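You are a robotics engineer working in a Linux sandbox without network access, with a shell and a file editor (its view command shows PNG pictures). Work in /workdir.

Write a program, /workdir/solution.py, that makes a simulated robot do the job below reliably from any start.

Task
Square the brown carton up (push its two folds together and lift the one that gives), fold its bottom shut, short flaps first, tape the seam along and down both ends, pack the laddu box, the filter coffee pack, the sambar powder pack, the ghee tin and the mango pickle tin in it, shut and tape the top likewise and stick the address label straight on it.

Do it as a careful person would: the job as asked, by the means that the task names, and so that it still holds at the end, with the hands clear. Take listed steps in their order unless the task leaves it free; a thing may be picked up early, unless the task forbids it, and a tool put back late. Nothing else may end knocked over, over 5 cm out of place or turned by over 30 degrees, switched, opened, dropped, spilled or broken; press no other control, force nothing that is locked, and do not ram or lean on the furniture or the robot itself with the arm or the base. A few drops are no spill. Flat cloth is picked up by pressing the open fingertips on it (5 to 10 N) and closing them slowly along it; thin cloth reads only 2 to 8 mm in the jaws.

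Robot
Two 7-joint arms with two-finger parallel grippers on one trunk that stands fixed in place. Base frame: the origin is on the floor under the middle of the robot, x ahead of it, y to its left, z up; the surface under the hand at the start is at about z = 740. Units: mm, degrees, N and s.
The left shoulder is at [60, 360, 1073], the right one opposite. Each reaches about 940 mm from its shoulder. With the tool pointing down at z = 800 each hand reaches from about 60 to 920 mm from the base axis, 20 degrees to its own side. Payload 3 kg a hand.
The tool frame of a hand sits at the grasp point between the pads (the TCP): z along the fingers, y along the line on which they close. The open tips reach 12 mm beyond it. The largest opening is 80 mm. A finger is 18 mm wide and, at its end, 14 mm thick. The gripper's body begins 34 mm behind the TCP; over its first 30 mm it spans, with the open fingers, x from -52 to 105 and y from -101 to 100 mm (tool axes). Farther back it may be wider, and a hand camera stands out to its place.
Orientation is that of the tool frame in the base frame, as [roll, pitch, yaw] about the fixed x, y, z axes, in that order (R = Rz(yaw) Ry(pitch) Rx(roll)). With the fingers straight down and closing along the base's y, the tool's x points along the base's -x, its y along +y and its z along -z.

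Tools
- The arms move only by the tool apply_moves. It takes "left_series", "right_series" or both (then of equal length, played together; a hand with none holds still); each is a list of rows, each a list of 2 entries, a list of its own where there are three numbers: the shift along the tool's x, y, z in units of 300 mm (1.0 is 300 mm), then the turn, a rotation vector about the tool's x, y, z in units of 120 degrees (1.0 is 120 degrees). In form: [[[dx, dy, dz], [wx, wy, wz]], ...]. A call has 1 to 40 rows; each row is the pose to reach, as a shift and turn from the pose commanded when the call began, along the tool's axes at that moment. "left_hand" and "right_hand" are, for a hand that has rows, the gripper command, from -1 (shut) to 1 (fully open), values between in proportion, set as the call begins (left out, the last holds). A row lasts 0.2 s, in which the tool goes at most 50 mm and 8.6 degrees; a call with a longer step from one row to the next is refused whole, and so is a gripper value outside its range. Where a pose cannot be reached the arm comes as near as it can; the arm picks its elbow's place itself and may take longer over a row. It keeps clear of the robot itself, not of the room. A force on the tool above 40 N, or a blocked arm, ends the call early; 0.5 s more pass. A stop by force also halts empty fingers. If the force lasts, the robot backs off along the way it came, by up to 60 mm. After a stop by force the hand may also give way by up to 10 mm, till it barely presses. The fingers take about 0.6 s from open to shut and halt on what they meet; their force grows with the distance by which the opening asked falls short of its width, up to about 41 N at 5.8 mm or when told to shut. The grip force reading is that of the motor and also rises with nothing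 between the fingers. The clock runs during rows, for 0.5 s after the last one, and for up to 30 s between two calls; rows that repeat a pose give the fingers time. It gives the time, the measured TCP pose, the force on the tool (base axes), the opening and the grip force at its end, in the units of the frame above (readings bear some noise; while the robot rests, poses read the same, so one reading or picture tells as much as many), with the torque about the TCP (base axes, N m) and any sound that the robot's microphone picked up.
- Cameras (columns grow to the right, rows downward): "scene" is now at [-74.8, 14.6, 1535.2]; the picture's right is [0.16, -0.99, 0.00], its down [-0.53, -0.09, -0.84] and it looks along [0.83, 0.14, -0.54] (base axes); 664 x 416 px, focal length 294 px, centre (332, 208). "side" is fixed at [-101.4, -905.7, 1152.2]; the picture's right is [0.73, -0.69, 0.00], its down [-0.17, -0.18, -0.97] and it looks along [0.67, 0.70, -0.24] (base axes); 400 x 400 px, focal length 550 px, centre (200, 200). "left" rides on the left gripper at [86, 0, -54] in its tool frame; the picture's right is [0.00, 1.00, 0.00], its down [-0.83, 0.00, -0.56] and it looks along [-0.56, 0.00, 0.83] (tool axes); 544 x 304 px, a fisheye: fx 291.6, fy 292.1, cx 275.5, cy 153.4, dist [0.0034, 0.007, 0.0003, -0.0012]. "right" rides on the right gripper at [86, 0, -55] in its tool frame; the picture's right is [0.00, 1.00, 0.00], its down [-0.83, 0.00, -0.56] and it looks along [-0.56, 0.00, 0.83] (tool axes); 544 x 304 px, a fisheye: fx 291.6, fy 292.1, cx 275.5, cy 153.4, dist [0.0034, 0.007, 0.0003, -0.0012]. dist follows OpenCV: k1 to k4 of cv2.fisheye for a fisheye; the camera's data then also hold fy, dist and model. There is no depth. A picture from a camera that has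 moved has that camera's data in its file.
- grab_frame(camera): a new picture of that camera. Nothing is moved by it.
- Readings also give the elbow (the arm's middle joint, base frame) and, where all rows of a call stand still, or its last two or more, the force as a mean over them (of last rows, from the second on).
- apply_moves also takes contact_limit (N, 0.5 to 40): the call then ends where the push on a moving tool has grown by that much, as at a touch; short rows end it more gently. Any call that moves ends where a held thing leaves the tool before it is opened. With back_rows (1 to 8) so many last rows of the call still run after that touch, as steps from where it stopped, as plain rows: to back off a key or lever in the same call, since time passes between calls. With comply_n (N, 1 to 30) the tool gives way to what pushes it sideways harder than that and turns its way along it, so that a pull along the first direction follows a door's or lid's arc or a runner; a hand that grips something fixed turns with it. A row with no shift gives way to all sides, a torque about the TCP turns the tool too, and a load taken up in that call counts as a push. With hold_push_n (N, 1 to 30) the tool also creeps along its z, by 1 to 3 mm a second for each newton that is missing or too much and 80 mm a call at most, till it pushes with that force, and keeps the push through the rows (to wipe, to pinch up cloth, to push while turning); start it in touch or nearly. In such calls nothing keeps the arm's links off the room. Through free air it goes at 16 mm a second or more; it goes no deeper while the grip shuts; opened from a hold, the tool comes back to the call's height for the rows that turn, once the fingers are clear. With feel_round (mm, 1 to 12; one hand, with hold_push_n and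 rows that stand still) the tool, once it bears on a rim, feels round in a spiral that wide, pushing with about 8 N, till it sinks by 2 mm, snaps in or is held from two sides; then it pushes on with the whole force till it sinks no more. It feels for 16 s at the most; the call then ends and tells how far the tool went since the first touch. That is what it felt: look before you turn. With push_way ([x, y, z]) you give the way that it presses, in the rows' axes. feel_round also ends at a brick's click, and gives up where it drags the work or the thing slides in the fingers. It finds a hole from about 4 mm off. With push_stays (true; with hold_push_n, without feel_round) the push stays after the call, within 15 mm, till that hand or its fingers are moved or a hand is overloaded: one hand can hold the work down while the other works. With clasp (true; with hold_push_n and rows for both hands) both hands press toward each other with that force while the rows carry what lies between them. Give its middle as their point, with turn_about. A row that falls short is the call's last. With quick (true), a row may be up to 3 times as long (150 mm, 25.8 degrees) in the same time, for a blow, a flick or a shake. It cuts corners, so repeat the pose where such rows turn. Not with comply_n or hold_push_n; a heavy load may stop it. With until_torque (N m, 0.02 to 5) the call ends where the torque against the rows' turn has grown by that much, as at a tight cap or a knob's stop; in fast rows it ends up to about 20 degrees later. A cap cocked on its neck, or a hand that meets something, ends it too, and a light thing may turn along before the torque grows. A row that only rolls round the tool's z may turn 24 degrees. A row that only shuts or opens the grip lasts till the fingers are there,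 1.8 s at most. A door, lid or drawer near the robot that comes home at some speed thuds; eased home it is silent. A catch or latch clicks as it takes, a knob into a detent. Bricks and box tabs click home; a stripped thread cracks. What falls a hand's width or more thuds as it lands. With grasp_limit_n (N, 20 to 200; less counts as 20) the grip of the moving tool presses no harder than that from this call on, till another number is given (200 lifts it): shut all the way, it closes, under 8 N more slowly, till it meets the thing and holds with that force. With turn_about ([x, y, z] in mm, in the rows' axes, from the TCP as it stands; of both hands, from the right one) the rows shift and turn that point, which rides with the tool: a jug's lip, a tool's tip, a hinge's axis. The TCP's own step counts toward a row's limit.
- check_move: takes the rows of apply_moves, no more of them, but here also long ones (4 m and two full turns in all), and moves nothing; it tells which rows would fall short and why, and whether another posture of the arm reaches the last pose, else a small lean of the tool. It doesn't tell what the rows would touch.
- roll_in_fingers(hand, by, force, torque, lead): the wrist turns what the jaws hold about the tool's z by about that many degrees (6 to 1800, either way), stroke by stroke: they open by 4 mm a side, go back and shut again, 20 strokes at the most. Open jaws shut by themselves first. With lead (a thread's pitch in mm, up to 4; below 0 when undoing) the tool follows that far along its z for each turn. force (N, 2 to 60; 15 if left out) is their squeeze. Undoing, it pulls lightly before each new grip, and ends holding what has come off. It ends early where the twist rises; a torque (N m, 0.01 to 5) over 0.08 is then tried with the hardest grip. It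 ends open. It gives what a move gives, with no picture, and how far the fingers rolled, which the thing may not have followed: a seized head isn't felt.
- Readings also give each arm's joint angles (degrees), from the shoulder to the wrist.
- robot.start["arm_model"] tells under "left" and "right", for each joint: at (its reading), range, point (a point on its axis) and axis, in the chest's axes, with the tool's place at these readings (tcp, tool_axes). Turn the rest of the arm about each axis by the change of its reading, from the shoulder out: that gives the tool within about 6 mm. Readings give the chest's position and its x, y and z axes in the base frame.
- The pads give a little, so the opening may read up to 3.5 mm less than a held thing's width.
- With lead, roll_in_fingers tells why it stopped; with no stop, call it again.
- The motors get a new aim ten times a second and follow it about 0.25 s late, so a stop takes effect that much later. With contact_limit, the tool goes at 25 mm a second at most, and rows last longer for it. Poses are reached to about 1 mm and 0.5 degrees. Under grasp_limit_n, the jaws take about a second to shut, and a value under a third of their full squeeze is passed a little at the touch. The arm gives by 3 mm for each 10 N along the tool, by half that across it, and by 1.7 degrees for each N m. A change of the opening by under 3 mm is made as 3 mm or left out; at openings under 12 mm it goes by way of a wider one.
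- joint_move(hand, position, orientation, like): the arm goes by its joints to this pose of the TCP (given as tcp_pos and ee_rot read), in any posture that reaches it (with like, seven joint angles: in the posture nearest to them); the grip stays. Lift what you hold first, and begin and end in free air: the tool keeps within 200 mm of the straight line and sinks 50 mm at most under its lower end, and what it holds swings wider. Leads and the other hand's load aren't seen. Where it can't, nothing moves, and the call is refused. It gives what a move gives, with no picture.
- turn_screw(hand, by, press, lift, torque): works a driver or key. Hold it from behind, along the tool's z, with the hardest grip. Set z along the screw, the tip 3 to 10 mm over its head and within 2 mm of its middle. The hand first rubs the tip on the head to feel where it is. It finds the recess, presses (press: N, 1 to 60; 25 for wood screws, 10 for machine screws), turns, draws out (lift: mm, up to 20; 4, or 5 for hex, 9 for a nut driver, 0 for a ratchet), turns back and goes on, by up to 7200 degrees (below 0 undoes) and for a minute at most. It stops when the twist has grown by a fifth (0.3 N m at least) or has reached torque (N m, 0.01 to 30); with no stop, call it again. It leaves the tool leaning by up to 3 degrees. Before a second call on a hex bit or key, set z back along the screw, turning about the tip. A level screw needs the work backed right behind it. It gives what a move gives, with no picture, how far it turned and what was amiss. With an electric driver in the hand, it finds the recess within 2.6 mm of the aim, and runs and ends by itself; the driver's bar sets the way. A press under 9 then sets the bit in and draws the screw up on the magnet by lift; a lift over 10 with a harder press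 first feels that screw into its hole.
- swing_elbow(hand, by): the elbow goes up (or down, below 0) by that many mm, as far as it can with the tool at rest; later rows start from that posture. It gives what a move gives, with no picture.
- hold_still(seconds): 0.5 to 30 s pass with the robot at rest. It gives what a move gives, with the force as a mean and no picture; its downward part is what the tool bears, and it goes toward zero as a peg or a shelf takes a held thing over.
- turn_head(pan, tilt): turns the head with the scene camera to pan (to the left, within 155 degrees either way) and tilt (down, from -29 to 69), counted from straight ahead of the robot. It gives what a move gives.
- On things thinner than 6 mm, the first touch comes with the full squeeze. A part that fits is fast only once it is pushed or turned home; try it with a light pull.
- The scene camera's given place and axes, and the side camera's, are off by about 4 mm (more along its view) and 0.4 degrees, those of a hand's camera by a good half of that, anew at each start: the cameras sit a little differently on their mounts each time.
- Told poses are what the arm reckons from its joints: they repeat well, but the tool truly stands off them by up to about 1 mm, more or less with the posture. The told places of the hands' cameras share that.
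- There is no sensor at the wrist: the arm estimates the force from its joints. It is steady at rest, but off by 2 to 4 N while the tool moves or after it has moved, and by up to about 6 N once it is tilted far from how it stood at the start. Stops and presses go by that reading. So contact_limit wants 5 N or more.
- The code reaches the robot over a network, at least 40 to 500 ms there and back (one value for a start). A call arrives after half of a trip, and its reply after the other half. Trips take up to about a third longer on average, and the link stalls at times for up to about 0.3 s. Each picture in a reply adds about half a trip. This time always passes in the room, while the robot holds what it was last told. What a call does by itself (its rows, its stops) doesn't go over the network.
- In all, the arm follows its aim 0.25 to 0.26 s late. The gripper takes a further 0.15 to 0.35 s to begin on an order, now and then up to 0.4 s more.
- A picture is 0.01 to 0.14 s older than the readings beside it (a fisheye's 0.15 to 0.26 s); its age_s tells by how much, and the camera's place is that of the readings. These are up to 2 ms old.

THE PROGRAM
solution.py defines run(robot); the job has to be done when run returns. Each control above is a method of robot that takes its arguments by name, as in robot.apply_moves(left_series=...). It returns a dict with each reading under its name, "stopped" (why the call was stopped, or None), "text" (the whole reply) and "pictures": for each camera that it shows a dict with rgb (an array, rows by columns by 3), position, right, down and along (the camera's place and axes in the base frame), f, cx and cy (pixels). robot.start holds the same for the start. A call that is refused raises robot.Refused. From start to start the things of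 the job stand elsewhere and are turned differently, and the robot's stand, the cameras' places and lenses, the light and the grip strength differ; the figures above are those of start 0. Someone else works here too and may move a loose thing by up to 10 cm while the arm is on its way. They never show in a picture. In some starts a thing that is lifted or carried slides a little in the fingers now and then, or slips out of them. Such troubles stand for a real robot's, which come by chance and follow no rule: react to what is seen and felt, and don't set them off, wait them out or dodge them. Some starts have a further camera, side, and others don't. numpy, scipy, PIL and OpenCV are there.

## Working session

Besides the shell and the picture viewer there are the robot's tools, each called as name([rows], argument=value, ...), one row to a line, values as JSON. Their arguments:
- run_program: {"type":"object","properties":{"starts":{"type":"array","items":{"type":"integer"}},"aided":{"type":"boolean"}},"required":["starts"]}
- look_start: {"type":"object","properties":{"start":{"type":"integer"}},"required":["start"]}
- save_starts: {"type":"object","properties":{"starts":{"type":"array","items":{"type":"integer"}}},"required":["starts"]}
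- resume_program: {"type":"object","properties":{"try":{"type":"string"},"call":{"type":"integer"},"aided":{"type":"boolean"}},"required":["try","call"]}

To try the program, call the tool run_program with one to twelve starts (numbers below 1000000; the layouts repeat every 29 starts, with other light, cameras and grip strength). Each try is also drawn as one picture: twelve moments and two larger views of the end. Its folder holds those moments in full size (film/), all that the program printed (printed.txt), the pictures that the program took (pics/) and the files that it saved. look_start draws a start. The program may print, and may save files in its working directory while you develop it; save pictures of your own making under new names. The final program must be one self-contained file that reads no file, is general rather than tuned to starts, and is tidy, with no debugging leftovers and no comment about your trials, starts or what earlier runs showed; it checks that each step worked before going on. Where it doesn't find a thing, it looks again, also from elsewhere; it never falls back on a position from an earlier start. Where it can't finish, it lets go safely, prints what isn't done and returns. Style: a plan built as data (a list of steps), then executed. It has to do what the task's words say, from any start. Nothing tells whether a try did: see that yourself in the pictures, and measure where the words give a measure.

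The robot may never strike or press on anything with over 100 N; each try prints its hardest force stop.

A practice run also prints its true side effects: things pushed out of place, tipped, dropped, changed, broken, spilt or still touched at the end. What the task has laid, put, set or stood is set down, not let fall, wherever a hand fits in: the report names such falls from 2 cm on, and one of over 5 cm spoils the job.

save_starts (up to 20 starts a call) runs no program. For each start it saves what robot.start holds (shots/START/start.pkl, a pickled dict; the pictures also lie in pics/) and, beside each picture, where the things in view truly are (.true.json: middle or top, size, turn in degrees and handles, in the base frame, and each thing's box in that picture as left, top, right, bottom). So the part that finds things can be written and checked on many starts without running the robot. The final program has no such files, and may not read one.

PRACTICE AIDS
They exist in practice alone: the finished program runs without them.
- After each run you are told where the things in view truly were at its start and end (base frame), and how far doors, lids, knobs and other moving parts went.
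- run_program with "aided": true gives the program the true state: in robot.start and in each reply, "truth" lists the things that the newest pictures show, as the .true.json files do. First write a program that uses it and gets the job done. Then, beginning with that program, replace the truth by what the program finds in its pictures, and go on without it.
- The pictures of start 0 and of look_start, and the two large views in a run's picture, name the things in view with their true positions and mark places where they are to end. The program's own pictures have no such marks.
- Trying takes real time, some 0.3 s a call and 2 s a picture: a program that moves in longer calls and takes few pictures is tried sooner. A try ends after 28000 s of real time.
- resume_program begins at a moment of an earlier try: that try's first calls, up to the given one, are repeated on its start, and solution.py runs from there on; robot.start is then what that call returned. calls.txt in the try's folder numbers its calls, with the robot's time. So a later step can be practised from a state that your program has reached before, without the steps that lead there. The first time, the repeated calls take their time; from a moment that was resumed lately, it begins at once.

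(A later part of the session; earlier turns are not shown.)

run_program(starts=[1161,1197,1227,1258,1290,1320,1356,1376,1396,1421])

```text
start 1161: the program ran to its end; ended at 946 s after 380 calls; force stops 0; side effects: none; picture: runs/132_start1161/film.png
truly, at the start (base frame, mm): brown carton middle [692.0, -106.0, 742.0], turned -77.0 degrees; laddu box middle [633.0, 288.0, 757.0], turned 5.0 degrees; brown carton inside top [649.0, -116.0, 818.0], turned -77.0 degrees; filter coffee pack middle [658.0, 123.0, 758.0], turned -9.0 degrees; sambar powder pack middle [823.0, 266.0, 755.0], turned -9.0 degrees; ghee tin middle [758.0, 144.0, 760.0], turned -66.0 degrees; mango pickle tin middle [868.0, 174.0, 760.0], turned -81.0 degrees; address label middle [894.0, -286.0, 815.0], turned -86.0 degrees; brown carton back bottom flap middle [638.0, -272.0, 751.0], turned to 0.0 degrees (shut 90.0, open 0.0); brown carton front bottom flap middle [606.0, -125.0, 742.0], turned to 0.0 degrees (shut 90.0, open 0.0); brown carton left bottom flap middle [602.0, -90.0, 748.0], turned to 0.0 degrees (shut 90.0, open 0.0); brown carton right bottom flap middle [650.0, -305.0, 744.0], turned to -0.0 degrees (shut 90.0, open 0.0); brown carton back wall middle [725.0, -252.0, 751.0], turned to 178.0 degrees (shut 90.0, open 0.0); brown carton left wall middle [685.0, -72.0, 748.0], turned to 2.0 degrees (shut 90.0, open 0.0); brown carton right wall middle [733.0, -287.0, 744.0], turned to 2.0 degrees (shut 90.0, open 0.0); brown carton back top flap middle [812.0, -233.0, 751.0], turned to 0.0 degrees (shut 90.0, open 0.0)
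truly, at the end (base frame, mm): brown carton middle [761.0, -110.0, 792.0], turned -94.0 degrees; laddu box middle [693.0, -149.0, 765.0], turned -3.0 degrees; brown carton inside top [685.0, -105.0, 748.0], turned -94.0 degrees; filter coffee pack middle [698.0, -64.0, 765.0], turned -3.0 degrees; sambar powder pack middle [699.0, -66.0, 798.0], turned -3.0 degrees; ghee tin middle [661.0, -144.0, 802.0], turned -59.0 degrees; mango pickle tin middle [719.0, -145.0, 802.0], turned -77.0 degrees; address label middle [654.0, -111.0, 845.0], turned -4.0 degrees; brown carton right top flap middle [680.0, -179.0, 839.0], turned to 89.9 degrees (shut 90.0, open 0.0); brown carton left top flap middle [690.0, -32.0, 839.0], turned to 89.9 degrees (shut 90.0, open 0.0); brown carton right wall middle [677.0, -217.0, 792.0], turned to 89.4 degrees (shut 90.0, open 0.0); brown carton back top flap middle [646.0, -104.0, 843.0], turned to 90.2 degrees (shut 90.0, open 0.0); brown carton left wall middle [692.0, 6.0, 792.0], turned to 89.4 degrees (shut 90.0, open 0.0); brown carton front top flap middle [723.0, -107.0, 843.0], turned to 90.2 degrees (shut 90.0, open 0.0); brown carton back wall middle [608.0, -101.0, 792.0], turned to 90.6 degrees (shut 90.0, open 0.0); brown carton right bottom flap middle [680.0, -179.0, 745.0], turned to 89.7 degrees (shut 90.0, open 0.0)
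truly, parts that move: brown carton back bottom flap turns from 90 (shut) to 0 (open) degrees: 0 at the start, 0 to 90.3 on the way, 90 at the end; brown carton front bottom flap turns from 90 (shut) to 0 (open) degrees: 0 at the start, 0 to 90.3 on the way, 90 at the end; brown carton left bottom flap turns from 90 (shut) to 0 (open) degrees: 0 at the start, 0 to 135.9 on the way, 89.7 at the end; brown carton right bottom flap turns from 90 (shut) to 0 (open) degrees: -0 at the start, -0.1 to 140.5 on the way, 89.7 at the end; brown carton back wall turns from 90 (shut) to 0 (open) degrees: 178 at the start, 45 to 178 on the way, 90.6 at the end; brown carton left wall turns from 90 (shut) to 0 (open) degrees: 2 at the start, 2 to 135 on the way, 89.4 at the end; brown carton right wall turns from 90 (shut) to 0 (open) degrees: 2 at the start, 2 to 135 on the way, 89.4 at the end; brown carton back top flap turns from 90 (shut) to 0 (open) degrees: 0 at the start, -100.7 to 90.3 on the way, 90.2 at the end
The carton is packed, taped and labelled.

start 1197: the program ran to its end; ended at 876 s after 406 calls; force stops 0; side effects: none; picture: runs/132_start1197/film.png
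truly, at the start (base frame, mm): brown carton middle [707.0, -99.0, 742.0], turned -108.0 degrees; laddu box middle [622.0, 257.0, 757.0], turned 33.0 degrees; brown carton inside top [664.0, -85.0, 818.0], turned -108.0 degrees; filter coffee pack middle [616.0, 112.0, 758.0], turned 15.0 degrees; sambar powder pack middle [824.0, 225.0, 755.0], turned 23.0 degrees; ghee tin middle [766.0, 113.0, 760.0], turned -89.0 degrees; mango pickle tin middle [852.0, 111.0, 760.0], turned -107.0 degrees; address label middle [944.0, -316.0, 815.0], turned -70.0 degrees; brown carton back bottom flap middle [576.0, -214.0, 751.0], turned to 0.0 degrees (shut 90.0, open 0.0); brown carton right bottom flap middle [569.0, -248.0, 744.0], turned to -0.0 degrees (shut 90.0, open 0.0); brown carton back wall middle [660.0, -241.0, 751.0], turned to 178.0 degrees (shut 90.0, open 0.0); brown carton front bottom flap middle [622.0, -71.0, 742.0], turned to 0.0 degrees (shut 90.0, open 0.0); brown carton left bottom flap middle [637.0, -39.0, 748.0], turned to 0.0 degrees (shut 90.0, open 0.0); brown carton back top flap middle [745.0, -269.0, 751.0], turned to 0.0 degrees (shut 90.0, open 0.0); brown carton left wall middle [717.0, -65.0, 748.0], turned to 2.0 degrees (shut 90.0, open 0.0); brown carton front top flap middle [791.0, -126.0, 742.0], turned to 0.0 degrees (shut 90.0, open 0.0)
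truly, at the end (base frame, mm): brown carton middle [758.0, -144.0, 792.0], turned -93.0 degrees; laddu box middle [684.0, -188.0, 765.0], turned -2.0 degrees; brown carton inside top [681.0, -140.0, 748.0], turned -93.0 degrees; filter coffee pack middle [692.0, -104.0, 765.0], turned -2.0 degrees; sambar powder pack middle [692.0, -102.0, 798.0], turned -2.0 degrees; ghee tin middle [657.0, -184.0, 802.0], turned -76.0 degrees; mango pickle tin middle [714.0, -186.0, 802.0], turned -96.0 degrees; address label middle [647.0, -142.0, 845.0], turned -3.0 degrees; brown carton right top flap middle [676.0, -215.0, 839.0], turned to 89.7 degrees (shut 90.0, open 0.0); brown carton back top flap middle [642.0, -142.0, 843.0], turned to 90.0 degrees (shut 90.0, open 0.0); brown carton right wall middle [675.0, -254.0, 792.0], turned to 88.5 degrees (shut 90.0, open 0.0); brown carton left top flap middle [686.0, -68.0, 839.0], turned to 89.7 degrees (shut 90.0, open 0.0); brown carton front top flap middle [720.0, -142.0, 843.0], turned to 90.0 degrees (shut 90.0, open 0.0); brown carton left wall middle [686.0, -30.0, 792.0], turned to 88.5 degrees (shut 90.0, open 0.0); brown carton back wall middle [604.0, -140.0, 792.0], turned to 91.5 degrees (shut 90.0, open 0.0); brown carton right bottom flap middle [676.0, -215.0, 745.0], turned to 89.7 degrees (shut 90.0, open 0.0)
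truly, parts that move: brown carton back bottom flap turns from 90 (shut) to 0 (open) degrees: 0 at the start, -0.1 to 90.3 on the way, 90 at the end; brown carton right bottom flap turns from 90 (shut) to 0 (open) degrees: -0 at the start, -0 to 140 on the way, 89.7 at the end; brown carton back wall turns from 90 (shut) to 0 (open) degrees: 178 at the start, 45 to 178 on the way, 91.5 at the end; brown carton front bottom flap turns from 90 (shut) to 0 (open) degrees: 0 at the start, 0 to 90.3 on the way, 90 at the end; brown carton left bottom flap turns from 90 (shut) to 0 (open) degrees: 0 at the start, 0 to 133.6 on the way, 89.7 at the end; brown carton back top flap turns from 90 (shut) to 0 (open) degrees: 0 at the start, -100.4 to 90 on the way, 90 at the end; brown carton left wall turns from 90 (shut) to 0 (open) degrees: 2 at the start, 2 to 135 on the way, 88.5 at the end; brown carton front top flap turns from 90 (shut) to 0 (open) degrees: 0 at the start, -101.8 to 90 on the way, 90 at the end
Trouble in 'pack the filter coffee pack': the fingers do not get round the filter coffee pack
The carton is packed, taped and labelled.

start 1227: the program ran to its end; ended at 959 s after 398 calls; force stops 0; side effects: none; picture: runs/132_start1227/film.png
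truly, at the start (base frame, mm): brown carton middle [744.0, -97.0, 742.0], turned -120.0 degrees; laddu box middle [657.0, 213.0, 757.0], turned -1.0 degrees; brown carton inside top [706.0, -75.0, 818.0], turned -120.0 degrees; filter coffee pack middle [613.0, 106.0, 758.0], turned -2.0 degrees; sambar powder pack middle [813.0, 245.0, 755.0], turned -13.0 degrees; ghee tin middle [715.0, 109.0, 760.0], turned -109.0 degrees; mango pickle tin middle [843.0, 130.0, 760.0], turned -78.0 degrees; address label middle [903.0, -305.0, 815.0], turned -82.0 degrees; brown carton right bottom flap middle [578.0, -215.0, 744.0], turned to -0.0 degrees (shut 90.0, open 0.0); brown carton back wall middle [670.0, -227.0, 751.0], turned to 178.0 degrees (shut 90.0, open 0.0); brown carton back bottom flap middle [593.0, -183.0, 751.0], turned to 0.0 degrees (shut 90.0, open 0.0); brown carton back top flap middle [747.0, -271.0, 751.0], turned to 0.0 degrees (shut 90.0, open 0.0); brown carton front bottom flap middle [667.0, -53.0, 742.0], turned to 0.0 degrees (shut 90.0, open 0.0); red tape gun middle [789.0, -505.0, 769.0], turned 20.0 degrees; brown carton front top flap middle [821.0, -141.0, 742.0], turned to 0.0 degrees (shut 90.0, open 0.0); brown carton left bottom flap middle [688.0, -24.0, 748.0], turned to 0.0 degrees (shut 90.0, open 0.0)
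truly, at the end (base frame, mm): brown carton middle [749.0, -143.0, 792.0], turned -91.0 degrees; laddu box middle [677.0, -187.0, 765.0], turned -1.0 degrees; brown carton inside top [673.0, -141.0, 748.0], turned -91.0 degrees; filter coffee pack middle [678.0, -102.0, 765.0], turned -2.0 degrees; sambar powder pack middle [680.0, -104.0, 798.0], turned -2.0 degrees; ghee tin middle [644.0, -182.0, 802.0], turned -95.0 degrees; mango pickle tin middle [704.0, -184.0, 802.0], turned -68.0 degrees; address label middle [636.0, -138.0, 845.0], turned -1.0 degrees; brown carton right top flap middle [671.0, -215.0, 839.0], turned to 89.7 degrees (shut 90.0, open 0.0); brown carton back top flap middle [634.0, -141.0, 843.0], turned to 90.0 degrees (shut 90.0, open 0.0); brown carton right wall middle [670.0, -253.0, 792.0], turned to 89.5 degrees (shut 90.0, open 0.0); brown carton left top flap middle [674.0, -68.0, 839.0], turned to 89.7 degrees (shut 90.0, open 0.0); brown carton front top flap middle [711.0, -142.0, 843.0], turned to 89.9 degrees (shut 90.0, open 0.0); brown carton left wall middle [675.0, -30.0, 792.0], turned to 89.5 degrees (shut 90.0, open 0.0); brown carton back wall middle [596.0, -140.0, 792.0], turned to 90.5 degrees (shut 90.0, open 0.0); brown carton right bottom flap middle [671.0, -215.0, 745.0], turned to 89.7 degrees (shut 90.0, open 0.0)
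truly, parts that move: brown carton right bottom flap turns from 90 (shut) to 0 (open) degrees: -0 at the start, -0.1 to 137.4 on the way, 89.7 at the end; brown carton back wall turns from 90 (shut) to 0 (open) degrees: 178 at the start, 45 to 178 on the way, 90.5 at the end; brown carton back bottom flap turns from 90 (shut) to 0 (open) degrees: 0 at the start, 0 to 90.3 on the way, 90 at the end; brown carton back top flap turns from 90 (shut) to 0 (open) degrees: 0 at the start, -100.6 to 90.1 on the way, 90 at the end; brown carton front bottom flap turns from 90 (shut) to 0 (open) degrees: 0 at the start, -0.1 to 90.3 on the way, 90 at the end; brown carton front top flap turns from 90 (shut) to 0 (open) degrees: 0 at the start, -100.7 to 90 on the way, 89.9 at the end; brown carton left bottom flap turns from 90 (shut) to 0 (open) degrees: 0 at the start, 0 to 137.3 on the way, 89.7 at the end; brown carton left wall turns from 90 (shut) to 0 (open) degrees: 2 at the start, 2 to 135 on the way, 89.5 at the end
The carton is packed, taped and labelled.

start 1258: the program ran to its end; ended at 927 s after 377 calls; force stops 0; side effects: none; picture: runs/132_start1258/film.png
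truly, at the start (base frame, mm): brown carton middle [711.0, -82.0, 742.0], turned -100.0 degrees; laddu box middle [632.0, 244.0, 757.0], turned -22.0 degrees; brown carton inside top [667.0, -75.0, 818.0], turned -100.0 degrees; filter coffee pack middle [650.0, 126.0, 758.0], turned 24.0 degrees; sambar powder pack middle [850.0, 185.0, 755.0], turned -13.0 degrees; ghee tin middle [764.0, 86.0, 760.0], turned -91.0 degrees; mango pickle tin middle [842.0, 85.0, 760.0], turned -111.0 degrees; address label middle [929.0, -324.0, 815.0], turned -76.0 degrees; brown carton back bottom flap middle [598.0, -215.0, 751.0], turned to 0.0 degrees (shut 90.0, open 0.0); brown carton right bottom flap middle [596.0, -250.0, 744.0], turned to -0.0 degrees (shut 90.0, open 0.0); brown carton back wall middle [686.0, -230.0, 751.0], turned to 178.0 degrees (shut 90.0, open 0.0); brown carton right wall middle [680.0, -265.0, 744.0], turned to 2.0 degrees (shut 90.0, open 0.0); brown carton front bottom flap middle [624.0, -67.0, 742.0], turned to 0.0 degrees (shut 90.0, open 0.0); brown carton left bottom flap middle [634.0, -33.0, 748.0], turned to 0.0 degrees (shut 90.0, open 0.0); brown carton back top flap middle [773.0, -245.0, 751.0], turned to 0.0 degrees (shut 90.0, open 0.0); brown carton left wall middle [717.0, -48.0, 748.0], turned to 2.0 degrees (shut 90.0, open 0.0)
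truly, at the end (base frame, mm): brown carton middle [754.0, -143.0, 792.0], turned -94.0 degrees; laddu box middle [682.0, -184.0, 765.0], turned -3.0 degrees; brown carton inside top [678.0, -138.0, 748.0], turned -94.0 degrees; filter coffee pack middle [688.0, -98.0, 765.0], turned -4.0 degrees; sambar powder pack middle [687.0, -100.0, 798.0], turned -3.0 degrees; ghee tin middle [652.0, -178.0, 802.0], turned -78.0 degrees; mango pickle tin middle [709.0, -182.0, 802.0], turned -100.0 degrees; address label middle [647.0, -134.0, 845.0], turned -4.0 degrees; brown carton right top flap middle [672.0, -213.0, 839.0], turned to 89.9 degrees (shut 90.0, open 0.0); brown carton back top flap middle [639.0, -138.0, 843.0], turned to 90.2 degrees (shut 90.0, open 0.0); brown carton right wall middle [670.0, -251.0, 792.0], turned to 88.8 degrees (shut 90.0, open 0.0); brown carton left top flap middle [683.0, -66.0, 839.0], turned to 89.9 degrees (shut 90.0, open 0.0); brown carton front top flap middle [716.0, -141.0, 843.0], turned to 90.2 degrees (shut 90.0, open 0.0); brown carton left wall middle [685.0, -28.0, 792.0], turned to 88.8 degrees (shut 90.0, open 0.0); brown carton back wall middle [601.0, -136.0, 792.0], turned to 91.2 degrees (shut 90.0, open 0.0); brown carton right bottom flap middle [672.0, -213.0, 745.0], turned to 89.7 degrees (shut 90.0, open 0.0)
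truly, parts that move: brown carton back bottom flap turns from 90 (shut) to 0 (open) degrees: 0 at the start, -0.1 to 90.3 on the way, 90 at the end; brown carton right bottom flap turns from 90 (shut) to 0 (open) degrees: -0 at the start, -0.1 to 128.7 on the way, 89.7 at the end; brown carton back wall turns from 90 (shut) to 0 (open) degrees: 178 at the start, 45 to 178 on the way, 91.2 at the end; brown carton right wall turns from 90 (shut) to 0 (open) degrees: 2 at the start, 2 to 135 on the way, 88.8 at the end; brown carton front bottom flap turns from 90 (shut) to 0 (open) degrees: 0 at the start, 0 to 90.3 on the way, 90 at the end; brown carton left bottom flap turns from 90 (shut) to 0 (open) degrees: 0 at the start, 0 to 143.6 on the way, 89.7 at the end; brown carton back top flap turns from 90 (shut) to 0 (open) degrees: 0 at the start, -100.9 to 90.3 on the way, 90.2 at the end; brown carton left wall turns from 90 (shut) to 0 (open) degrees: 2 at the start, 2 to 135 on the way, 88.8 at the end
The carton is packed, taped and labelled.

start 1290: the program ran to its end; ended at 952 s after 420 calls; force stops 0; side effects: none; picture: runs/132_start1290/film.png
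truly, at the start (base frame, mm): brown carton middle [657.0, -81.0, 742.0], turned -74.0 degrees; laddu box middle [638.0, 294.0, 757.0], turned 16.0 degrees; brown carton inside top [614.0, -94.0, 818.0], turned -74.0 degrees; filter coffee pack middle [636.0, 133.0, 758.0], turned -25.0 degrees; sambar powder pack middle [809.0, 205.0, 755.0], turned -28.0 degrees; ghee tin middle [756.0, 110.0, 760.0], turned -92.0 degrees; mango pickle tin middle [830.0, 88.0, 760.0], turned -93.0 degrees; address label middle [946.0, -286.0, 815.0], turned -92.0 degrees; brown carton back bottom flap middle [612.0, -250.0, 751.0], turned to 0.0 degrees (shut 90.0, open 0.0); brown carton back wall middle [698.0, -226.0, 751.0], turned to 178.0 degrees (shut 90.0, open 0.0); brown carton front bottom flap middle [571.0, -106.0, 742.0], turned to 0.0 degrees (shut 90.0, open 0.0); brown carton left bottom flap middle [565.0, -71.0, 748.0], turned to 0.0 degrees (shut 90.0, open 0.0); brown carton back top flap middle [783.0, -201.0, 751.0], turned to 0.0 degrees (shut 90.0, open 0.0); brown carton left wall middle [647.0, -48.0, 748.0], turned to 2.0 degrees (shut 90.0, open 0.0); brown carton front top flap middle [742.0, -57.0, 742.0], turned to 0.0 degrees (shut 90.0, open 0.0); brown carton left top flap middle [729.0, -24.0, 748.0], turned to 0.0 degrees (shut 90.0, open 0.0)
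truly, at the end (base frame, mm): brown carton middle [761.0, -95.0, 792.0], turned -94.0 degrees; laddu box middle [691.0, -134.0, 765.0], turned -3.0 degrees; brown carton inside top [685.0, -89.0, 748.0], turned -94.0 degrees; filter coffee pack middle [698.0, -47.0, 765.0], turned -4.0 degrees; sambar powder pack middle [696.0, -51.0, 798.0], turned -4.0 degrees; ghee tin middle [660.0, -128.0, 802.0], turned -81.0 degrees; mango pickle tin middle [719.0, -131.0, 802.0], turned -82.0 degrees; address label middle [652.0, -89.0, 845.0], turned -5.0 degrees; brown carton left top flap middle [690.0, -16.0, 839.0], turned to 89.9 degrees (shut 90.0, open 0.0); brown carton right top flap middle [679.0, -163.0, 839.0], turned to 89.9 degrees (shut 90.0, open 0.0); brown carton back top flap middle [646.0, -87.0, 843.0], turned to 90.2 degrees (shut 90.0, open 0.0); brown carton left wall middle [693.0, 22.0, 792.0], turned to 89.7 degrees (shut 90.0, open 0.0); brown carton right wall middle [676.0, -201.0, 792.0], turned to 89.7 degrees (shut 90.0, open 0.0); brown carton front top flap middle [723.0, -92.0, 843.0], turned to 90.2 degrees (shut 90.0, open 0.0); brown carton back wall middle [608.0, -84.0, 792.0], turned to 90.3 degrees (shut 90.0, open 0.0); brown carton left bottom flap middle [690.0, -16.0, 745.0], turned to 89.7 degrees (shut 90.0, open 0.0)
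truly, parts that move: brown carton back bottom flap turns from 90 (shut) to 0 (open) degrees: 0 at the start, 0 to 90.3 on the way, 90 at the end; brown carton back wall turns from 90 (shut) to 0 (open) degrees: 178 at the start, 45 to 178 on the way, 90.3 at the end; brown carton front bottom flap turns from 90 (shut) to 0 (open) degrees: 0 at the start, 0 to 90.3 on the way, 90 at the end; brown carton left bottom flap turns from 90 (shut) to 0 (open) degrees: 0 at the start, 0 to 138 on the way, 89.7 at the end; brown carton back top flap turns from 90 (shut) to 0 (open) degrees: 0 at the start, -100.6 to 90.3 on the way, 90.2 at the end; brown carton left wall turns from 90 (shut) to 0 (open) degrees: 2 at the start, 2 to 135 on the way, 89.7 at the end; brown carton front top flap turns from 90 (shut) to 0 (open) degrees: 0 at the start, -101.5 to 90.3 on the way, 90.2 at the end; brown carton left top flap turns from 90 (shut) to 0 (open) degrees: 0 at the start, -103.3 to 102 on the way, 89.9 at the end
Trouble in 'tape the bottom': the tape gun has slid in the fingers
The carton is packed, taped and labelled.

start 1320: the program ran to its end; ended at 848 s after 380 calls; force stops 0; side effects: none; picture: runs/132_start1320/film.png
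truly, at the start (base frame, mm): brown carton middle [715.0, -65.0, 742.0], turned -90.0 degrees; laddu box middle [630.0, 240.0, 757.0], turned 2.0 degrees; brown carton inside top [670.0, -65.0, 818.0], turned -90.0 degrees; filter coffee pack middle [630.0, 130.0, 758.0], turned 2.0 degrees; sambar powder pack middle [775.0, 240.0, 755.0], turned 2.0 degrees; ghee tin middle [755.0, 135.0, 760.0], turned -90.0 degrees; mango pickle tin middle [850.0, 135.0, 760.0], turned -90.0 degrees; address label middle [920.0, -310.0, 815.0], turned -90.0 degrees; brown carton back bottom flap middle [626.0, -215.0, 751.0], turned to 0.0 degrees (shut 90.0, open 0.0); brown carton right bottom flap middle [630.0, -250.0, 744.0], turned to -0.0 degrees (shut 90.0, open 0.0); brown carton front bottom flap middle [626.0, -65.0, 742.0], turned to 0.0 degrees (shut 90.0, open 0.0); brown carton left bottom flap middle [630.0, -30.0, 748.0], turned to 0.0 degrees (shut 90.0, open 0.0); brown carton back wall middle [715.0, -215.0, 751.0], turned to 178.0 degrees (shut 90.0, open 0.0); brown carton right wall middle [715.0, -251.0, 744.0], turned to 2.0 degrees (shut 90.0, open 0.0); brown carton left wall middle [715.0, -30.0, 748.0], turned to 2.0 degrees (shut 90.0, open 0.0); brown carton back top flap middle [804.0, -215.0, 751.0], turned to 0.0 degrees (shut 90.0, open 0.0)
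truly, at the end (base frame, mm): brown carton middle [756.0, -121.0, 792.0], turned -95.0 degrees; laddu box middle [685.0, -157.0, 765.0], turned -4.0 degrees; brown carton inside top [679.0, -114.0, 748.0], turned -95.0 degrees; filter coffee pack middle [691.0, -69.0, 765.0], turned -5.0 degrees; sambar powder pack middle [690.0, -72.0, 798.0], turned -4.0 degrees; ghee tin middle [652.0, -152.0, 802.0], turned -81.0 degrees; mango pickle tin middle [711.0, -154.0, 802.0], turned -84.0 degrees; address label middle [646.0, -114.0, 845.0], turned -6.0 degrees; brown carton right top flap middle [672.0, -187.0, 839.0], turned to 89.7 degrees (shut 90.0, open 0.0); brown carton left top flap middle [686.0, -41.0, 839.0], turned to 89.7 degrees (shut 90.0, open 0.0); brown carton right wall middle [668.0, -225.0, 792.0], turned to 89.5 degrees (shut 90.0, open 0.0); brown carton back top flap middle [641.0, -111.0, 843.0], turned to 90.0 degrees (shut 90.0, open 0.0); brown carton left wall middle [690.0, -3.0, 792.0], turned to 89.5 degrees (shut 90.0, open 0.0); brown carton front top flap middle [718.0, -117.0, 843.0], turned to 90.0 degrees (shut 90.0, open 0.0); brown carton back wall middle [603.0, -107.0, 792.0], turned to 90.5 degrees (shut 90.0, open 0.0); brown carton right bottom flap middle [672.0, -187.0, 745.0], turned to 89.7 degrees (shut 90.0, open 0.0)
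truly, parts that move: brown carton back bottom flap turns from 90 (shut) to 0 (open) degrees: 0 at the start, 0 to 90.3 on the way, 90 at the end; brown carton right bottom flap turns from 90 (shut) to 0 (open) degrees: -0 at the start, -0.1 to 136.6 on the way, 89.7 at the end; brown carton front bottom flap turns from 90 (shut) to 0 (open) degrees: 0 at the start, 0 to 90.3 on the way, 90 at the end; brown carton left bottom flap turns from 90 (shut) to 0 (open) degrees: 0 at the start, 0 to 138.3 on the way, 89.7 at the end; brown carton back wall turns from 90 (shut) to 0 (open) degrees: 178 at the start, 45 to 178 on the way, 90.5 at the end; brown carton right wall turns from 90 (shut) to 0 (open) degrees: 2 at the start, 2 to 135 on the way, 89.5 at the end; brown carton left wall turns from 90 (shut) to 0 (open) degrees: 2 at the start, 2 to 135 on the way, 89.5 at the end; brown carton back top flap turns from 90 (shut) to 0 (open) degrees: 0 at the start, -100.1 to 90 on the way, 90 at the end
The carton is packed, taped and labelled.

start 1356: the program ran to its end; ended at 904 s after 380 calls; force stops 0; side effects: none; picture: runs/132_start1356/film.png
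truly, at the start (base frame, mm): brown carton middle [715.0, -65.0, 742.0], turned -90.0 degrees; laddu box middle [630.0, 240.0, 757.0], turned 2.0 degrees; brown carton inside top [670.0, -65.0, 818.0], turned -90.0 degrees; filter coffee pack middle [630.0, 130.0, 758.0], turned 2.0 degrees; sambar powder pack middle [775.0, 240.0, 755.0], turned 2.0 degrees; ghee tin middle [755.0, 135.0, 760.0], turned -90.0 degrees; mango pickle tin middle [850.0, 135.0, 760.0], turned -90.0 degrees; address label middle [920.0, -310.0, 815.0], turned -90.0 degrees; brown carton back bottom flap middle [626.0, -215.0, 751.0], turned to 0.0 degrees (shut 90.0, open 0.0); brown carton front bottom flap middle [626.0, -65.0, 742.0], turned to 0.0 degrees (shut 90.0, open 0.0); brown carton left bottom flap middle [630.0, -30.0, 748.0], turned to 0.0 degrees (shut 90.0, open 0.0); brown carton back wall middle [715.0, -215.0, 751.0], turned to 178.0 degrees (shut 90.0, open 0.0); brown carton left wall middle [715.0, -30.0, 748.0], turned to 2.0 degrees (shut 90.0, open 0.0); brown carton back top flap middle [804.0, -215.0, 751.0], turned to 0.0 degrees (shut 90.0, open 0.0); brown carton front top flap middle [804.0, -65.0, 742.0], turned to 0.0 degrees (shut 90.0, open 0.0); brown carton left top flap middle [800.0, -30.0, 748.0], turned to 0.0 degrees (shut 90.0, open 0.0)
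truly, at the end (base frame, mm): brown carton middle [756.0, -124.0, 792.0], turned -92.0 degrees; laddu box middle [686.0, -164.0, 765.0], turned -3.0 degrees; brown carton inside top [679.0, -121.0, 748.0], turned -92.0 degrees; filter coffee pack middle [689.0, -77.0, 765.0], turned -2.0 degrees; sambar powder pack middle [688.0, -81.0, 798.0], turned -2.0 degrees; ghee tin middle [653.0, -158.0, 802.0], turned -81.0 degrees; mango pickle tin middle [713.0, -161.0, 802.0], turned -82.0 degrees; address label middle [647.0, -120.0, 845.0], turned -2.0 degrees; brown carton right top flap middle [677.0, -193.0, 839.0], turned to 89.7 degrees (shut 90.0, open 0.0); brown carton left top flap middle [681.0, -46.0, 839.0], turned to 89.7 degrees (shut 90.0, open 0.0); brown carton right wall middle [675.0, -232.0, 792.0], turned to 91.0 degrees (shut 90.0, open 0.0); brown carton back top flap middle [641.0, -117.0, 843.0], turned to 90.0 degrees (shut 90.0, open 0.0); brown carton left wall middle [683.0, -8.0, 792.0], turned to 91.0 degrees (shut 90.0, open 0.0); brown carton front top flap middle [718.0, -123.0, 843.0], turned to 90.0 degrees (shut 90.0, open 0.0); brown carton back wall middle [603.0, -116.0, 792.0], turned to 89.0 degrees (shut 90.0, open 0.0); red tape gun middle [735.0, -498.0, 769.0], turned 10.0 degrees
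truly, parts that move: brown carton back bottom flap turns from 90 (shut) to 0 (open) degrees: 0 at the start, 0 to 90.3 on the way, 90 at the end; brown carton front bottom flap turns from 90 (shut) to 0 (open) degrees: 0 at the start, 0 to 90.3 on the way, 90 at the end; brown carton left bottom flap turns from 90 (shut) to 0 (open) degrees: 0 at the start, 0 to 128.8 on the way, 89.7 at the end; brown carton back wall turns from 90 (shut) to 0 (open) degrees: 178 at the start, 45 to 178 on the way, 89 at the end; brown carton left wall turns from 90 (shut) to 0 (open) degrees: 2 at the start, 2 to 135 on the way, 91 at the end; brown carton back top flap turns from 90 (shut) to 0 (open) degrees: 0 at the start, -100.7 to 90 on the way, 90 at the end; brown carton front top flap turns from 90 (shut) to 0 (open) degrees: 0 at the start, -101.6 to 90 on the way, 90 at the end; brown carton left top flap turns from 90 (shut) to 0 (open) degrees: 0 at the start, -103.3 to 101.7 on the way, 89.7 at the end
The carton is packed, taped and labelled.

start 1376: the program ran to its end; ended at 1356 s after 569 calls; force stops 1, the hardest at 40 N; side effects: none; picture: runs/132_start1376/film.png
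truly, at the start (base frame, mm): brown carton middle [650.0, -264.0, 742.0], turned -65.0 degrees; laddu box middle [649.0, 26.0, 757.0], turned 18.0 degrees; brown carton inside top [610.0, -284.0, 818.0], turned -65.0 degrees; filter coffee pack middle [606.0, -88.0, 758.0], turned -13.0 degrees; sambar powder pack middle [790.0, 79.0, 755.0], turned -3.0 degrees; ghee tin middle [768.0, -72.0, 760.0], turned -116.0 degrees; mango pickle tin middle [887.0, -29.0, 760.0], turned -111.0 degrees; address label middle [914.0, -451.0, 815.0], turned -103.0 degrees; brown carton left bottom flap middle [558.0, -269.0, 748.0], turned to 0.0 degrees (shut 90.0, open 0.0); brown carton front bottom flap middle [570.0, -303.0, 742.0], turned to 0.0 degrees (shut 90.0, open 0.0); brown carton left wall middle [635.0, -233.0, 748.0], turned to 2.0 degrees (shut 90.0, open 0.0); brown carton back bottom flap middle [634.0, -438.0, 751.0], turned to 0.0 degrees (shut 90.0, open 0.0); brown carton left top flap middle [711.0, -196.0, 748.0], turned to 0.0 degrees (shut 90.0, open 0.0); brown carton right bottom flap middle [653.0, -468.0, 744.0], turned to -0.0 degrees (shut 90.0, open 0.0); brown carton back wall middle [714.0, -400.0, 751.0], turned to 178.0 degrees (shut 90.0, open 0.0); brown carton front top flap middle [730.0, -226.0, 742.0], turned to 0.0 degrees (shut 90.0, open 0.0)
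truly, at the end (base frame, mm): brown carton middle [753.0, -143.0, 792.0], turned -92.0 degrees; laddu box middle [682.0, -186.0, 765.0], turned -2.0 degrees; brown carton inside top [676.0, -140.0, 748.0], turned -92.0 degrees; filter coffee pack middle [685.0, -101.0, 765.0], turned -3.0 degrees; sambar powder pack middle [686.0, -103.0, 798.0], turned -2.0 degrees; ghee tin middle [650.0, -184.0, 802.0], turned -93.0 degrees; mango pickle tin middle [708.0, -183.0, 802.0], turned -87.0 degrees; address label middle [642.0, -141.0, 845.0], turned -2.0 degrees; brown carton right top flap middle [672.0, -215.0, 839.0], turned to 89.8 degrees (shut 90.0, open 0.0); brown carton back top flap middle [637.0, -141.0, 843.0], turned to 90.1 degrees (shut 90.0, open 0.0); brown carton right wall middle [671.0, -253.0, 792.0], turned to 88.8 degrees (shut 90.0, open 0.0); brown carton left top flap middle [680.0, -68.0, 839.0], turned to 89.8 degrees (shut 90.0, open 0.0); brown carton front top flap middle [715.0, -142.0, 843.0], turned to 90.1 degrees (shut 90.0, open 0.0); brown carton left wall middle [681.0, -30.0, 792.0], turned to 88.8 degrees (shut 90.0, open 0.0); brown carton back wall middle [599.0, -140.0, 792.0], turned to 91.2 degrees (shut 90.0, open 0.0); brown carton right bottom flap middle [672.0, -215.0, 745.0], turned to 89.7 degrees (shut 90.0, open 0.0)
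truly, parts that move: brown carton left bottom flap turns from 90 (shut) to 0 (open) degrees: 0 at the start, 0 to 130.2 on the way, 89.7 at the end; brown carton front bottom flap turns from 90 (shut) to 0 (open) degrees: 0 at the start, 0 to 90.3 on the way, 90 at the end; brown carton left wall turns from 90 (shut) to 0 (open) degrees: 2 at the start, 2 to 135 on the way, 88.8 at the end; brown carton back bottom flap turns from 90 (shut) to 0 (open) degrees: 0 at the start, 0 to 90.3 on the way, 90 at the end; brown carton left top flap turns from 90 (shut) to 0 (open) degrees: 0 at the start, -102.9 to 100 on the way, 89.8 at the end; brown carton right bottom flap turns from 90 (shut) to 0 (open) degrees: -0 at the start, -0.1 to 143.8 on the way, 89.7 at the end; brown carton back wall turns from 90 (shut) to 0 (open) degrees: 178 at the start, 45 to 178 on the way, 91.2 at the end; brown carton front top flap turns from 90 (shut) to 0 (open) degrees: 0 at the start, -101.5 to 90.2 on the way, 90.1 at the end
Trouble in 'clear the work area': the fingers do not get round the laddu box
Trouble in 'tape the bottom': the tape gun is not to be seen at its place
Trouble in 'stick the label on': the arm stopped: stopped in row 3 (right hand): the force on the tool passed its limit at 40 N (the readings are from after the stop); the commanded pose is now the measured one
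The carton is packed, taped and labelled.

start 1396: the program ran to its end; ended at 1087 s after 435 calls; force stops 0; side effects: none; picture: runs/132_start1396/film.png
truly, at the start (base frame, mm): brown carton middle [671.0, -129.0, 742.0], turned -88.0 degrees; laddu box middle [702.0, 211.0, 757.0], turned -15.0 degrees; brown carton inside top [627.0, -130.0, 818.0], turned -88.0 degrees; filter coffee pack middle [702.0, 62.0, 758.0], turned 18.0 degrees; sambar powder pack middle [828.0, 226.0, 755.0], turned -6.0 degrees; ghee tin middle [804.0, 50.0, 760.0], turned -96.0 degrees; mango pickle tin middle [881.0, 113.0, 760.0], turned -80.0 degrees; address label middle [963.0, -311.0, 815.0], turned -118.0 degrees; brown carton back bottom flap middle [587.0, -281.0, 751.0], turned to 0.0 degrees (shut 90.0, open 0.0); brown carton back wall middle [676.0, -278.0, 751.0], turned to 178.0 degrees (shut 90.0, open 0.0); brown carton back top flap middle [765.0, -275.0, 751.0], turned to 0.0 degrees (shut 90.0, open 0.0); brown carton front bottom flap middle [582.0, -132.0, 742.0], turned to 0.0 degrees (shut 90.0, open 0.0); brown carton left bottom flap middle [585.0, -96.0, 748.0], turned to 0.0 degrees (shut 90.0, open 0.0); brown carton left wall middle [670.0, -94.0, 748.0], turned to 2.0 degrees (shut 90.0, open 0.0); brown carton front top flap middle [760.0, -126.0, 742.0], turned to 0.0 degrees (shut 90.0, open 0.0); brown carton left top flap middle [755.0, -91.0, 748.0], turned to 0.0 degrees (shut 90.0, open 0.0)
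truly, at the end (base frame, mm): brown carton middle [764.0, 62.0, 792.0], turned -93.0 degrees; laddu box middle [692.0, 23.0, 765.0], turned -3.0 degrees; brown carton inside top [687.0, 66.0, 748.0], turned -93.0 degrees; filter coffee pack middle [696.0, 111.0, 765.0], turned -4.0 degrees; sambar powder pack middle [695.0, 109.0, 798.0], turned -2.0 degrees; ghee tin middle [662.0, 29.0, 802.0], turned -82.0 degrees; mango pickle tin middle [719.0, 28.0, 802.0], turned -71.0 degrees; address label middle [658.0, 73.0, 845.0], turned -3.0 degrees; brown carton back top flap middle [649.0, 67.0, 843.0], turned to 90.2 degrees (shut 90.0, open 0.0); brown carton left top flap middle [691.0, 139.0, 839.0], turned to 89.9 degrees (shut 90.0, open 0.0); brown carton front top flap middle [726.0, 64.0, 843.0], turned to 90.2 degrees (shut 90.0, open 0.0); brown carton right top flap middle [683.0, -8.0, 839.0], turned to 89.9 degrees (shut 90.0, open 0.0); brown carton back wall middle [610.0, 69.0, 792.0], turned to 90.6 degrees (shut 90.0, open 0.0); brown carton left wall middle [693.0, 177.0, 792.0], turned to 89.4 degrees (shut 90.0, open 0.0); brown carton right wall middle [681.0, -46.0, 792.0], turned to 89.4 degrees (shut 90.0, open 0.0); brown carton left bottom flap middle [691.0, 139.0, 745.0], turned to 89.7 degrees (shut 90.0, open 0.0)
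truly, parts that move: brown carton back bottom flap turns from 90 (shut) to 0 (open) degrees: 0 at the start, 0 to 90.3 on the way, 90 at the end; brown carton back wall turns from 90 (shut) to 0 (open) degrees: 178 at the start, 45 to 178 on the way, 90.6 at the end; brown carton back top flap turns from 90 (shut) to 0 (open) degrees: 0 at the start, -100.9 to 90.3 on the way, 90.2 at the end; brown carton front bottom flap turns from 90 (shut) to 0 (open) degrees: 0 at the start, 0 to 90.3 on the way, 90 at the end; brown carton left bottom flap turns from 90 (shut) to 0 (open) degrees: 0 at the start, 0 to 138.2 on the way, 89.7 at the end; brown carton left wall turns from 90 (shut) to 0 (open) degrees: 2 at the start, 2 to 135 on the way, 89.4 at the end; brown carton front top flap turns from 90 (shut) to 0 (open) degrees: 0 at the start, -101.9 to 90.3 on the way, 90.2 at the end; brown carton left top flap turns from 90 (shut) to 0 (open) degrees: 0 at the start, -104.4 to 102.8 on the way, 89.9 at the end
The carton is packed, taped and labelled.

start 1421: the program ran to its end; ended at 714 s after 282 calls; force stops 0; side effects: parcel gun is still touched; parcel back bottom is still touched; picture: runs/132_start1421/film.png
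truly, at the start (base frame, mm): brown carton middle [691.0, -83.0, 742.0], turned -103.0 degrees; laddu box middle [623.0, 234.0, 757.0], turned 3.0 degrees; brown carton inside top [648.0, -74.0, 818.0], turned -103.0 degrees; filter coffee pack middle [640.0, 134.0, 758.0], turned -11.0 degrees; sambar powder pack middle [863.0, 215.0, 755.0], turned 23.0 degrees; ghee tin middle [741.0, 135.0, 760.0], turned -68.0 degrees; mango pickle tin middle [884.0, 97.0, 760.0], turned -103.0 degrees; address label middle [912.0, -229.0, 815.0], turned -107.0 degrees; brown carton back bottom flap middle [572.0, -210.0, 751.0], turned to 0.0 degrees (shut 90.0, open 0.0); brown carton right bottom flap middle [568.0, -245.0, 744.0], turned to -0.0 degrees (shut 90.0, open 0.0); brown carton back wall middle [659.0, -230.0, 751.0], turned to 178.0 degrees (shut 90.0, open 0.0); brown carton right wall middle [651.0, -264.0, 744.0], turned to 2.0 degrees (shut 90.0, open 0.0); brown carton front bottom flap middle [605.0, -64.0, 742.0], turned to 0.0 degrees (shut 90.0, open 0.0); brown carton left bottom flap middle [616.0, -31.0, 748.0], turned to 0.0 degrees (shut 90.0, open 0.0); brown carton back top flap middle [745.0, -249.0, 751.0], turned to 0.0 degrees (shut 90.0, open 0.0); brown carton right top flap middle [734.0, -283.0, 744.0], turned to -0.0 degrees (shut 90.0, open 0.0)
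truly, at the end (base frame, mm): brown carton middle [559.0, -537.0, 875.0], turned -99.0 degrees; laddu box middle [623.0, 234.0, 757.0], turned 3.0 degrees; brown carton inside top [639.0, -550.0, 913.0], turned -99.0 degrees; filter coffee pack middle [640.0, 134.0, 758.0], turned -11.0 degrees; sambar powder pack middle [863.0, 215.0, 755.0], turned 23.0 degrees; ghee tin middle [741.0, 135.0, 760.0], turned -68.0 degrees; mango pickle tin middle [775.0, 225.0, 760.0], turned -96.0 degrees; address label middle [912.0, -229.0, 815.0], turned -107.0 degrees; red tape gun middle [747.0, -373.0, 873.0], turned -2.0 degrees; brown carton left wall middle [652.0, -441.0, 868.0], turned to 88.3 degrees (shut 90.0, open 0.0); brown carton left bottom flap middle [649.0, -479.0, 915.0], turned to 90.0 degrees (shut 90.0, open 0.0); brown carton left top flap middle [646.0, -436.0, 784.0], turned to -5.8 degrees (shut 90.0, open 0.0); brown carton back bottom flap middle [676.0, -560.0, 915.0], turned to 90.3 degrees (shut 90.0, open 0.0); brown carton back wall middle [710.0, -566.0, 862.0], turned to 91.7 degrees (shut 90.0, open 0.0); brown carton front bottom flap middle [601.0, -544.0, 922.0], turned to 89.9 degrees (shut 90.0, open 0.0); brown carton back top flap middle [691.0, -563.0, 776.0], turned to 16.8 degrees (shut 90.0, open 0.0)
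truly, parts that move: brown carton back bottom flap turns from 90 (shut) to 0 (open) degrees: 0 at the start, 0 to 90.3 on the way, 90.3 at the end; brown carton right bottom flap turns from 90 (shut) to 0 (open) degrees: -0 at the start, -0 to 143.6 on the way, 89.7 at the end; brown carton back wall turns from 90 (shut) to 0 (open) degrees: 178 at the start, 45 to 178 on the way, 91.7 at the end; brown carton right wall turns from 90 (shut) to 0 (open) degrees: 2 at the start, 2 to 135 on the way, 88.3 at the end; brown carton front bottom flap turns from 90 (shut) to 0 (open) degrees: 0 at the start, 0 to 90.3 on the way, 89.9 at the end; brown carton left bottom flap turns from 90 (shut) to 0 (open) degrees: 0 at the start, 0 to 129.2 on the way, 90 at the end; brown carton back top flap turns from 90 (shut) to 0 (open) degrees: 0 at the start, 0 to 17.2 on the way, 16.8 at the end; brown carton right top flap turns from 90 (shut) to 0 (open) degrees: -0 at the start, -0 to 1.3 on the way, 1.3 at the end
Trouble in 'tape the bottom': the arm stopped: stopped in row 13 (right hand): the held thing left the tool; the commanded pose is now the measured one
Trouble in 'tape the bottom': the arm stopped: stopped in row 13 (right hand): the held thing left the tool; the commanded pose is now the measured one
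Trouble in 'tape the bottom': the left hand fell short of its pose
Trouble in letting go: the right hand fell short of its pose
Trouble in letting go: the right hand fell short of its pose
Trouble in letting go: the right hand fell short of its pose
Not done: tape the bottom; turn the carton upright; spread the top flaps; pack the laddu box; pack the filter coffee pack; pack the sambar powder pack; pack the ghee tin; pack the mango pickle tin; draw the carton to the left; fold the top shut; tape the top; stick the label on; press the label down
```

```bash
cd /workdir; ls runs | tail -15; md5sum solution.py dev/final_a.py; ls runs/132_start1421; tail -60 runs/132_start1421/calls.txt | cut -c1-220
```

```text
131_start209
131_start210
131_start213
131_start215
131_start216
132_start1161
132_start1197
132_start1227
132_start1258
132_start1290
132_start1320
132_start1356
132_start1376
132_start1396
132_start1421
66584afeccc0b98b93b8724165d062c8  solution.py
66584afeccc0b98b93b8724165d062c8  dev/final_a.py
calls.txt
film
film.png
pics
printed.txt
solution.py
223 563.8 s joint_move
224 566.1 s joint_move
225 567.2 s joint_move
226 568.4 s joint_move
227 570.2 s apply_moves
228 570.5 s grab_frame
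229 571.0 s grab_frame
230 581.4 s apply_moves
231 581.8 s grab_frame
232 582.3 s grab_frame
233 587.2 s apply_moves
234 592.7 s apply_moves
235 594.1 s apply_moves
236 594.4 s grab_frame
237 597.5 s apply_moves
238 597.8 s grab_frame
239 600.4 s apply_moves
240 602.5 s apply_moves
241 605.1 s apply_moves
242 607.6 s apply_moves
243 607.9 s grab_frame
244 609.3 s apply_moves
245 616.5 s apply_moves
246 622.4 s apply_moves
247 622.8 s grab_frame
248 625.4 s apply_moves
249 627.7 s apply_moves
250 629.4 s apply_moves
251 631.8 s apply_moves
252 634.0 s apply_moves
253 639.5 s apply_moves
254 641.7 s apply_moves
255 649.4 s apply_moves
256 658.4 s apply_moves
257 661.2 s apply_moves
258 667.7 s apply_moves
259 673.7 s apply_moves
260 675.0 s apply_moves
261 679.8 s apply_moves
262 682.6 s apply_moves
263 685.5 s apply_moves
264 686.5 s apply_moves
265 688.6 s apply_moves
266 690.1 s apply_moves
267 690.4 s grab_frame
268 695.1 s apply_moves
269 697.1 s apply_moves
270 699.8 s apply_moves
271 700.8 s apply_moves
272 702.1 s apply_moves
273 703.1 s apply_moves
274 703.5 s grab_frame
275 704.7 s apply_moves
276 706.7 s apply_moves
277 708.8 s apply_moves
278 709.8 s apply_moves
279 711.1 s apply_moves
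280 712.2 s apply_moves
281 712.5 s grab_frame
282 713.7 s apply_moves
```

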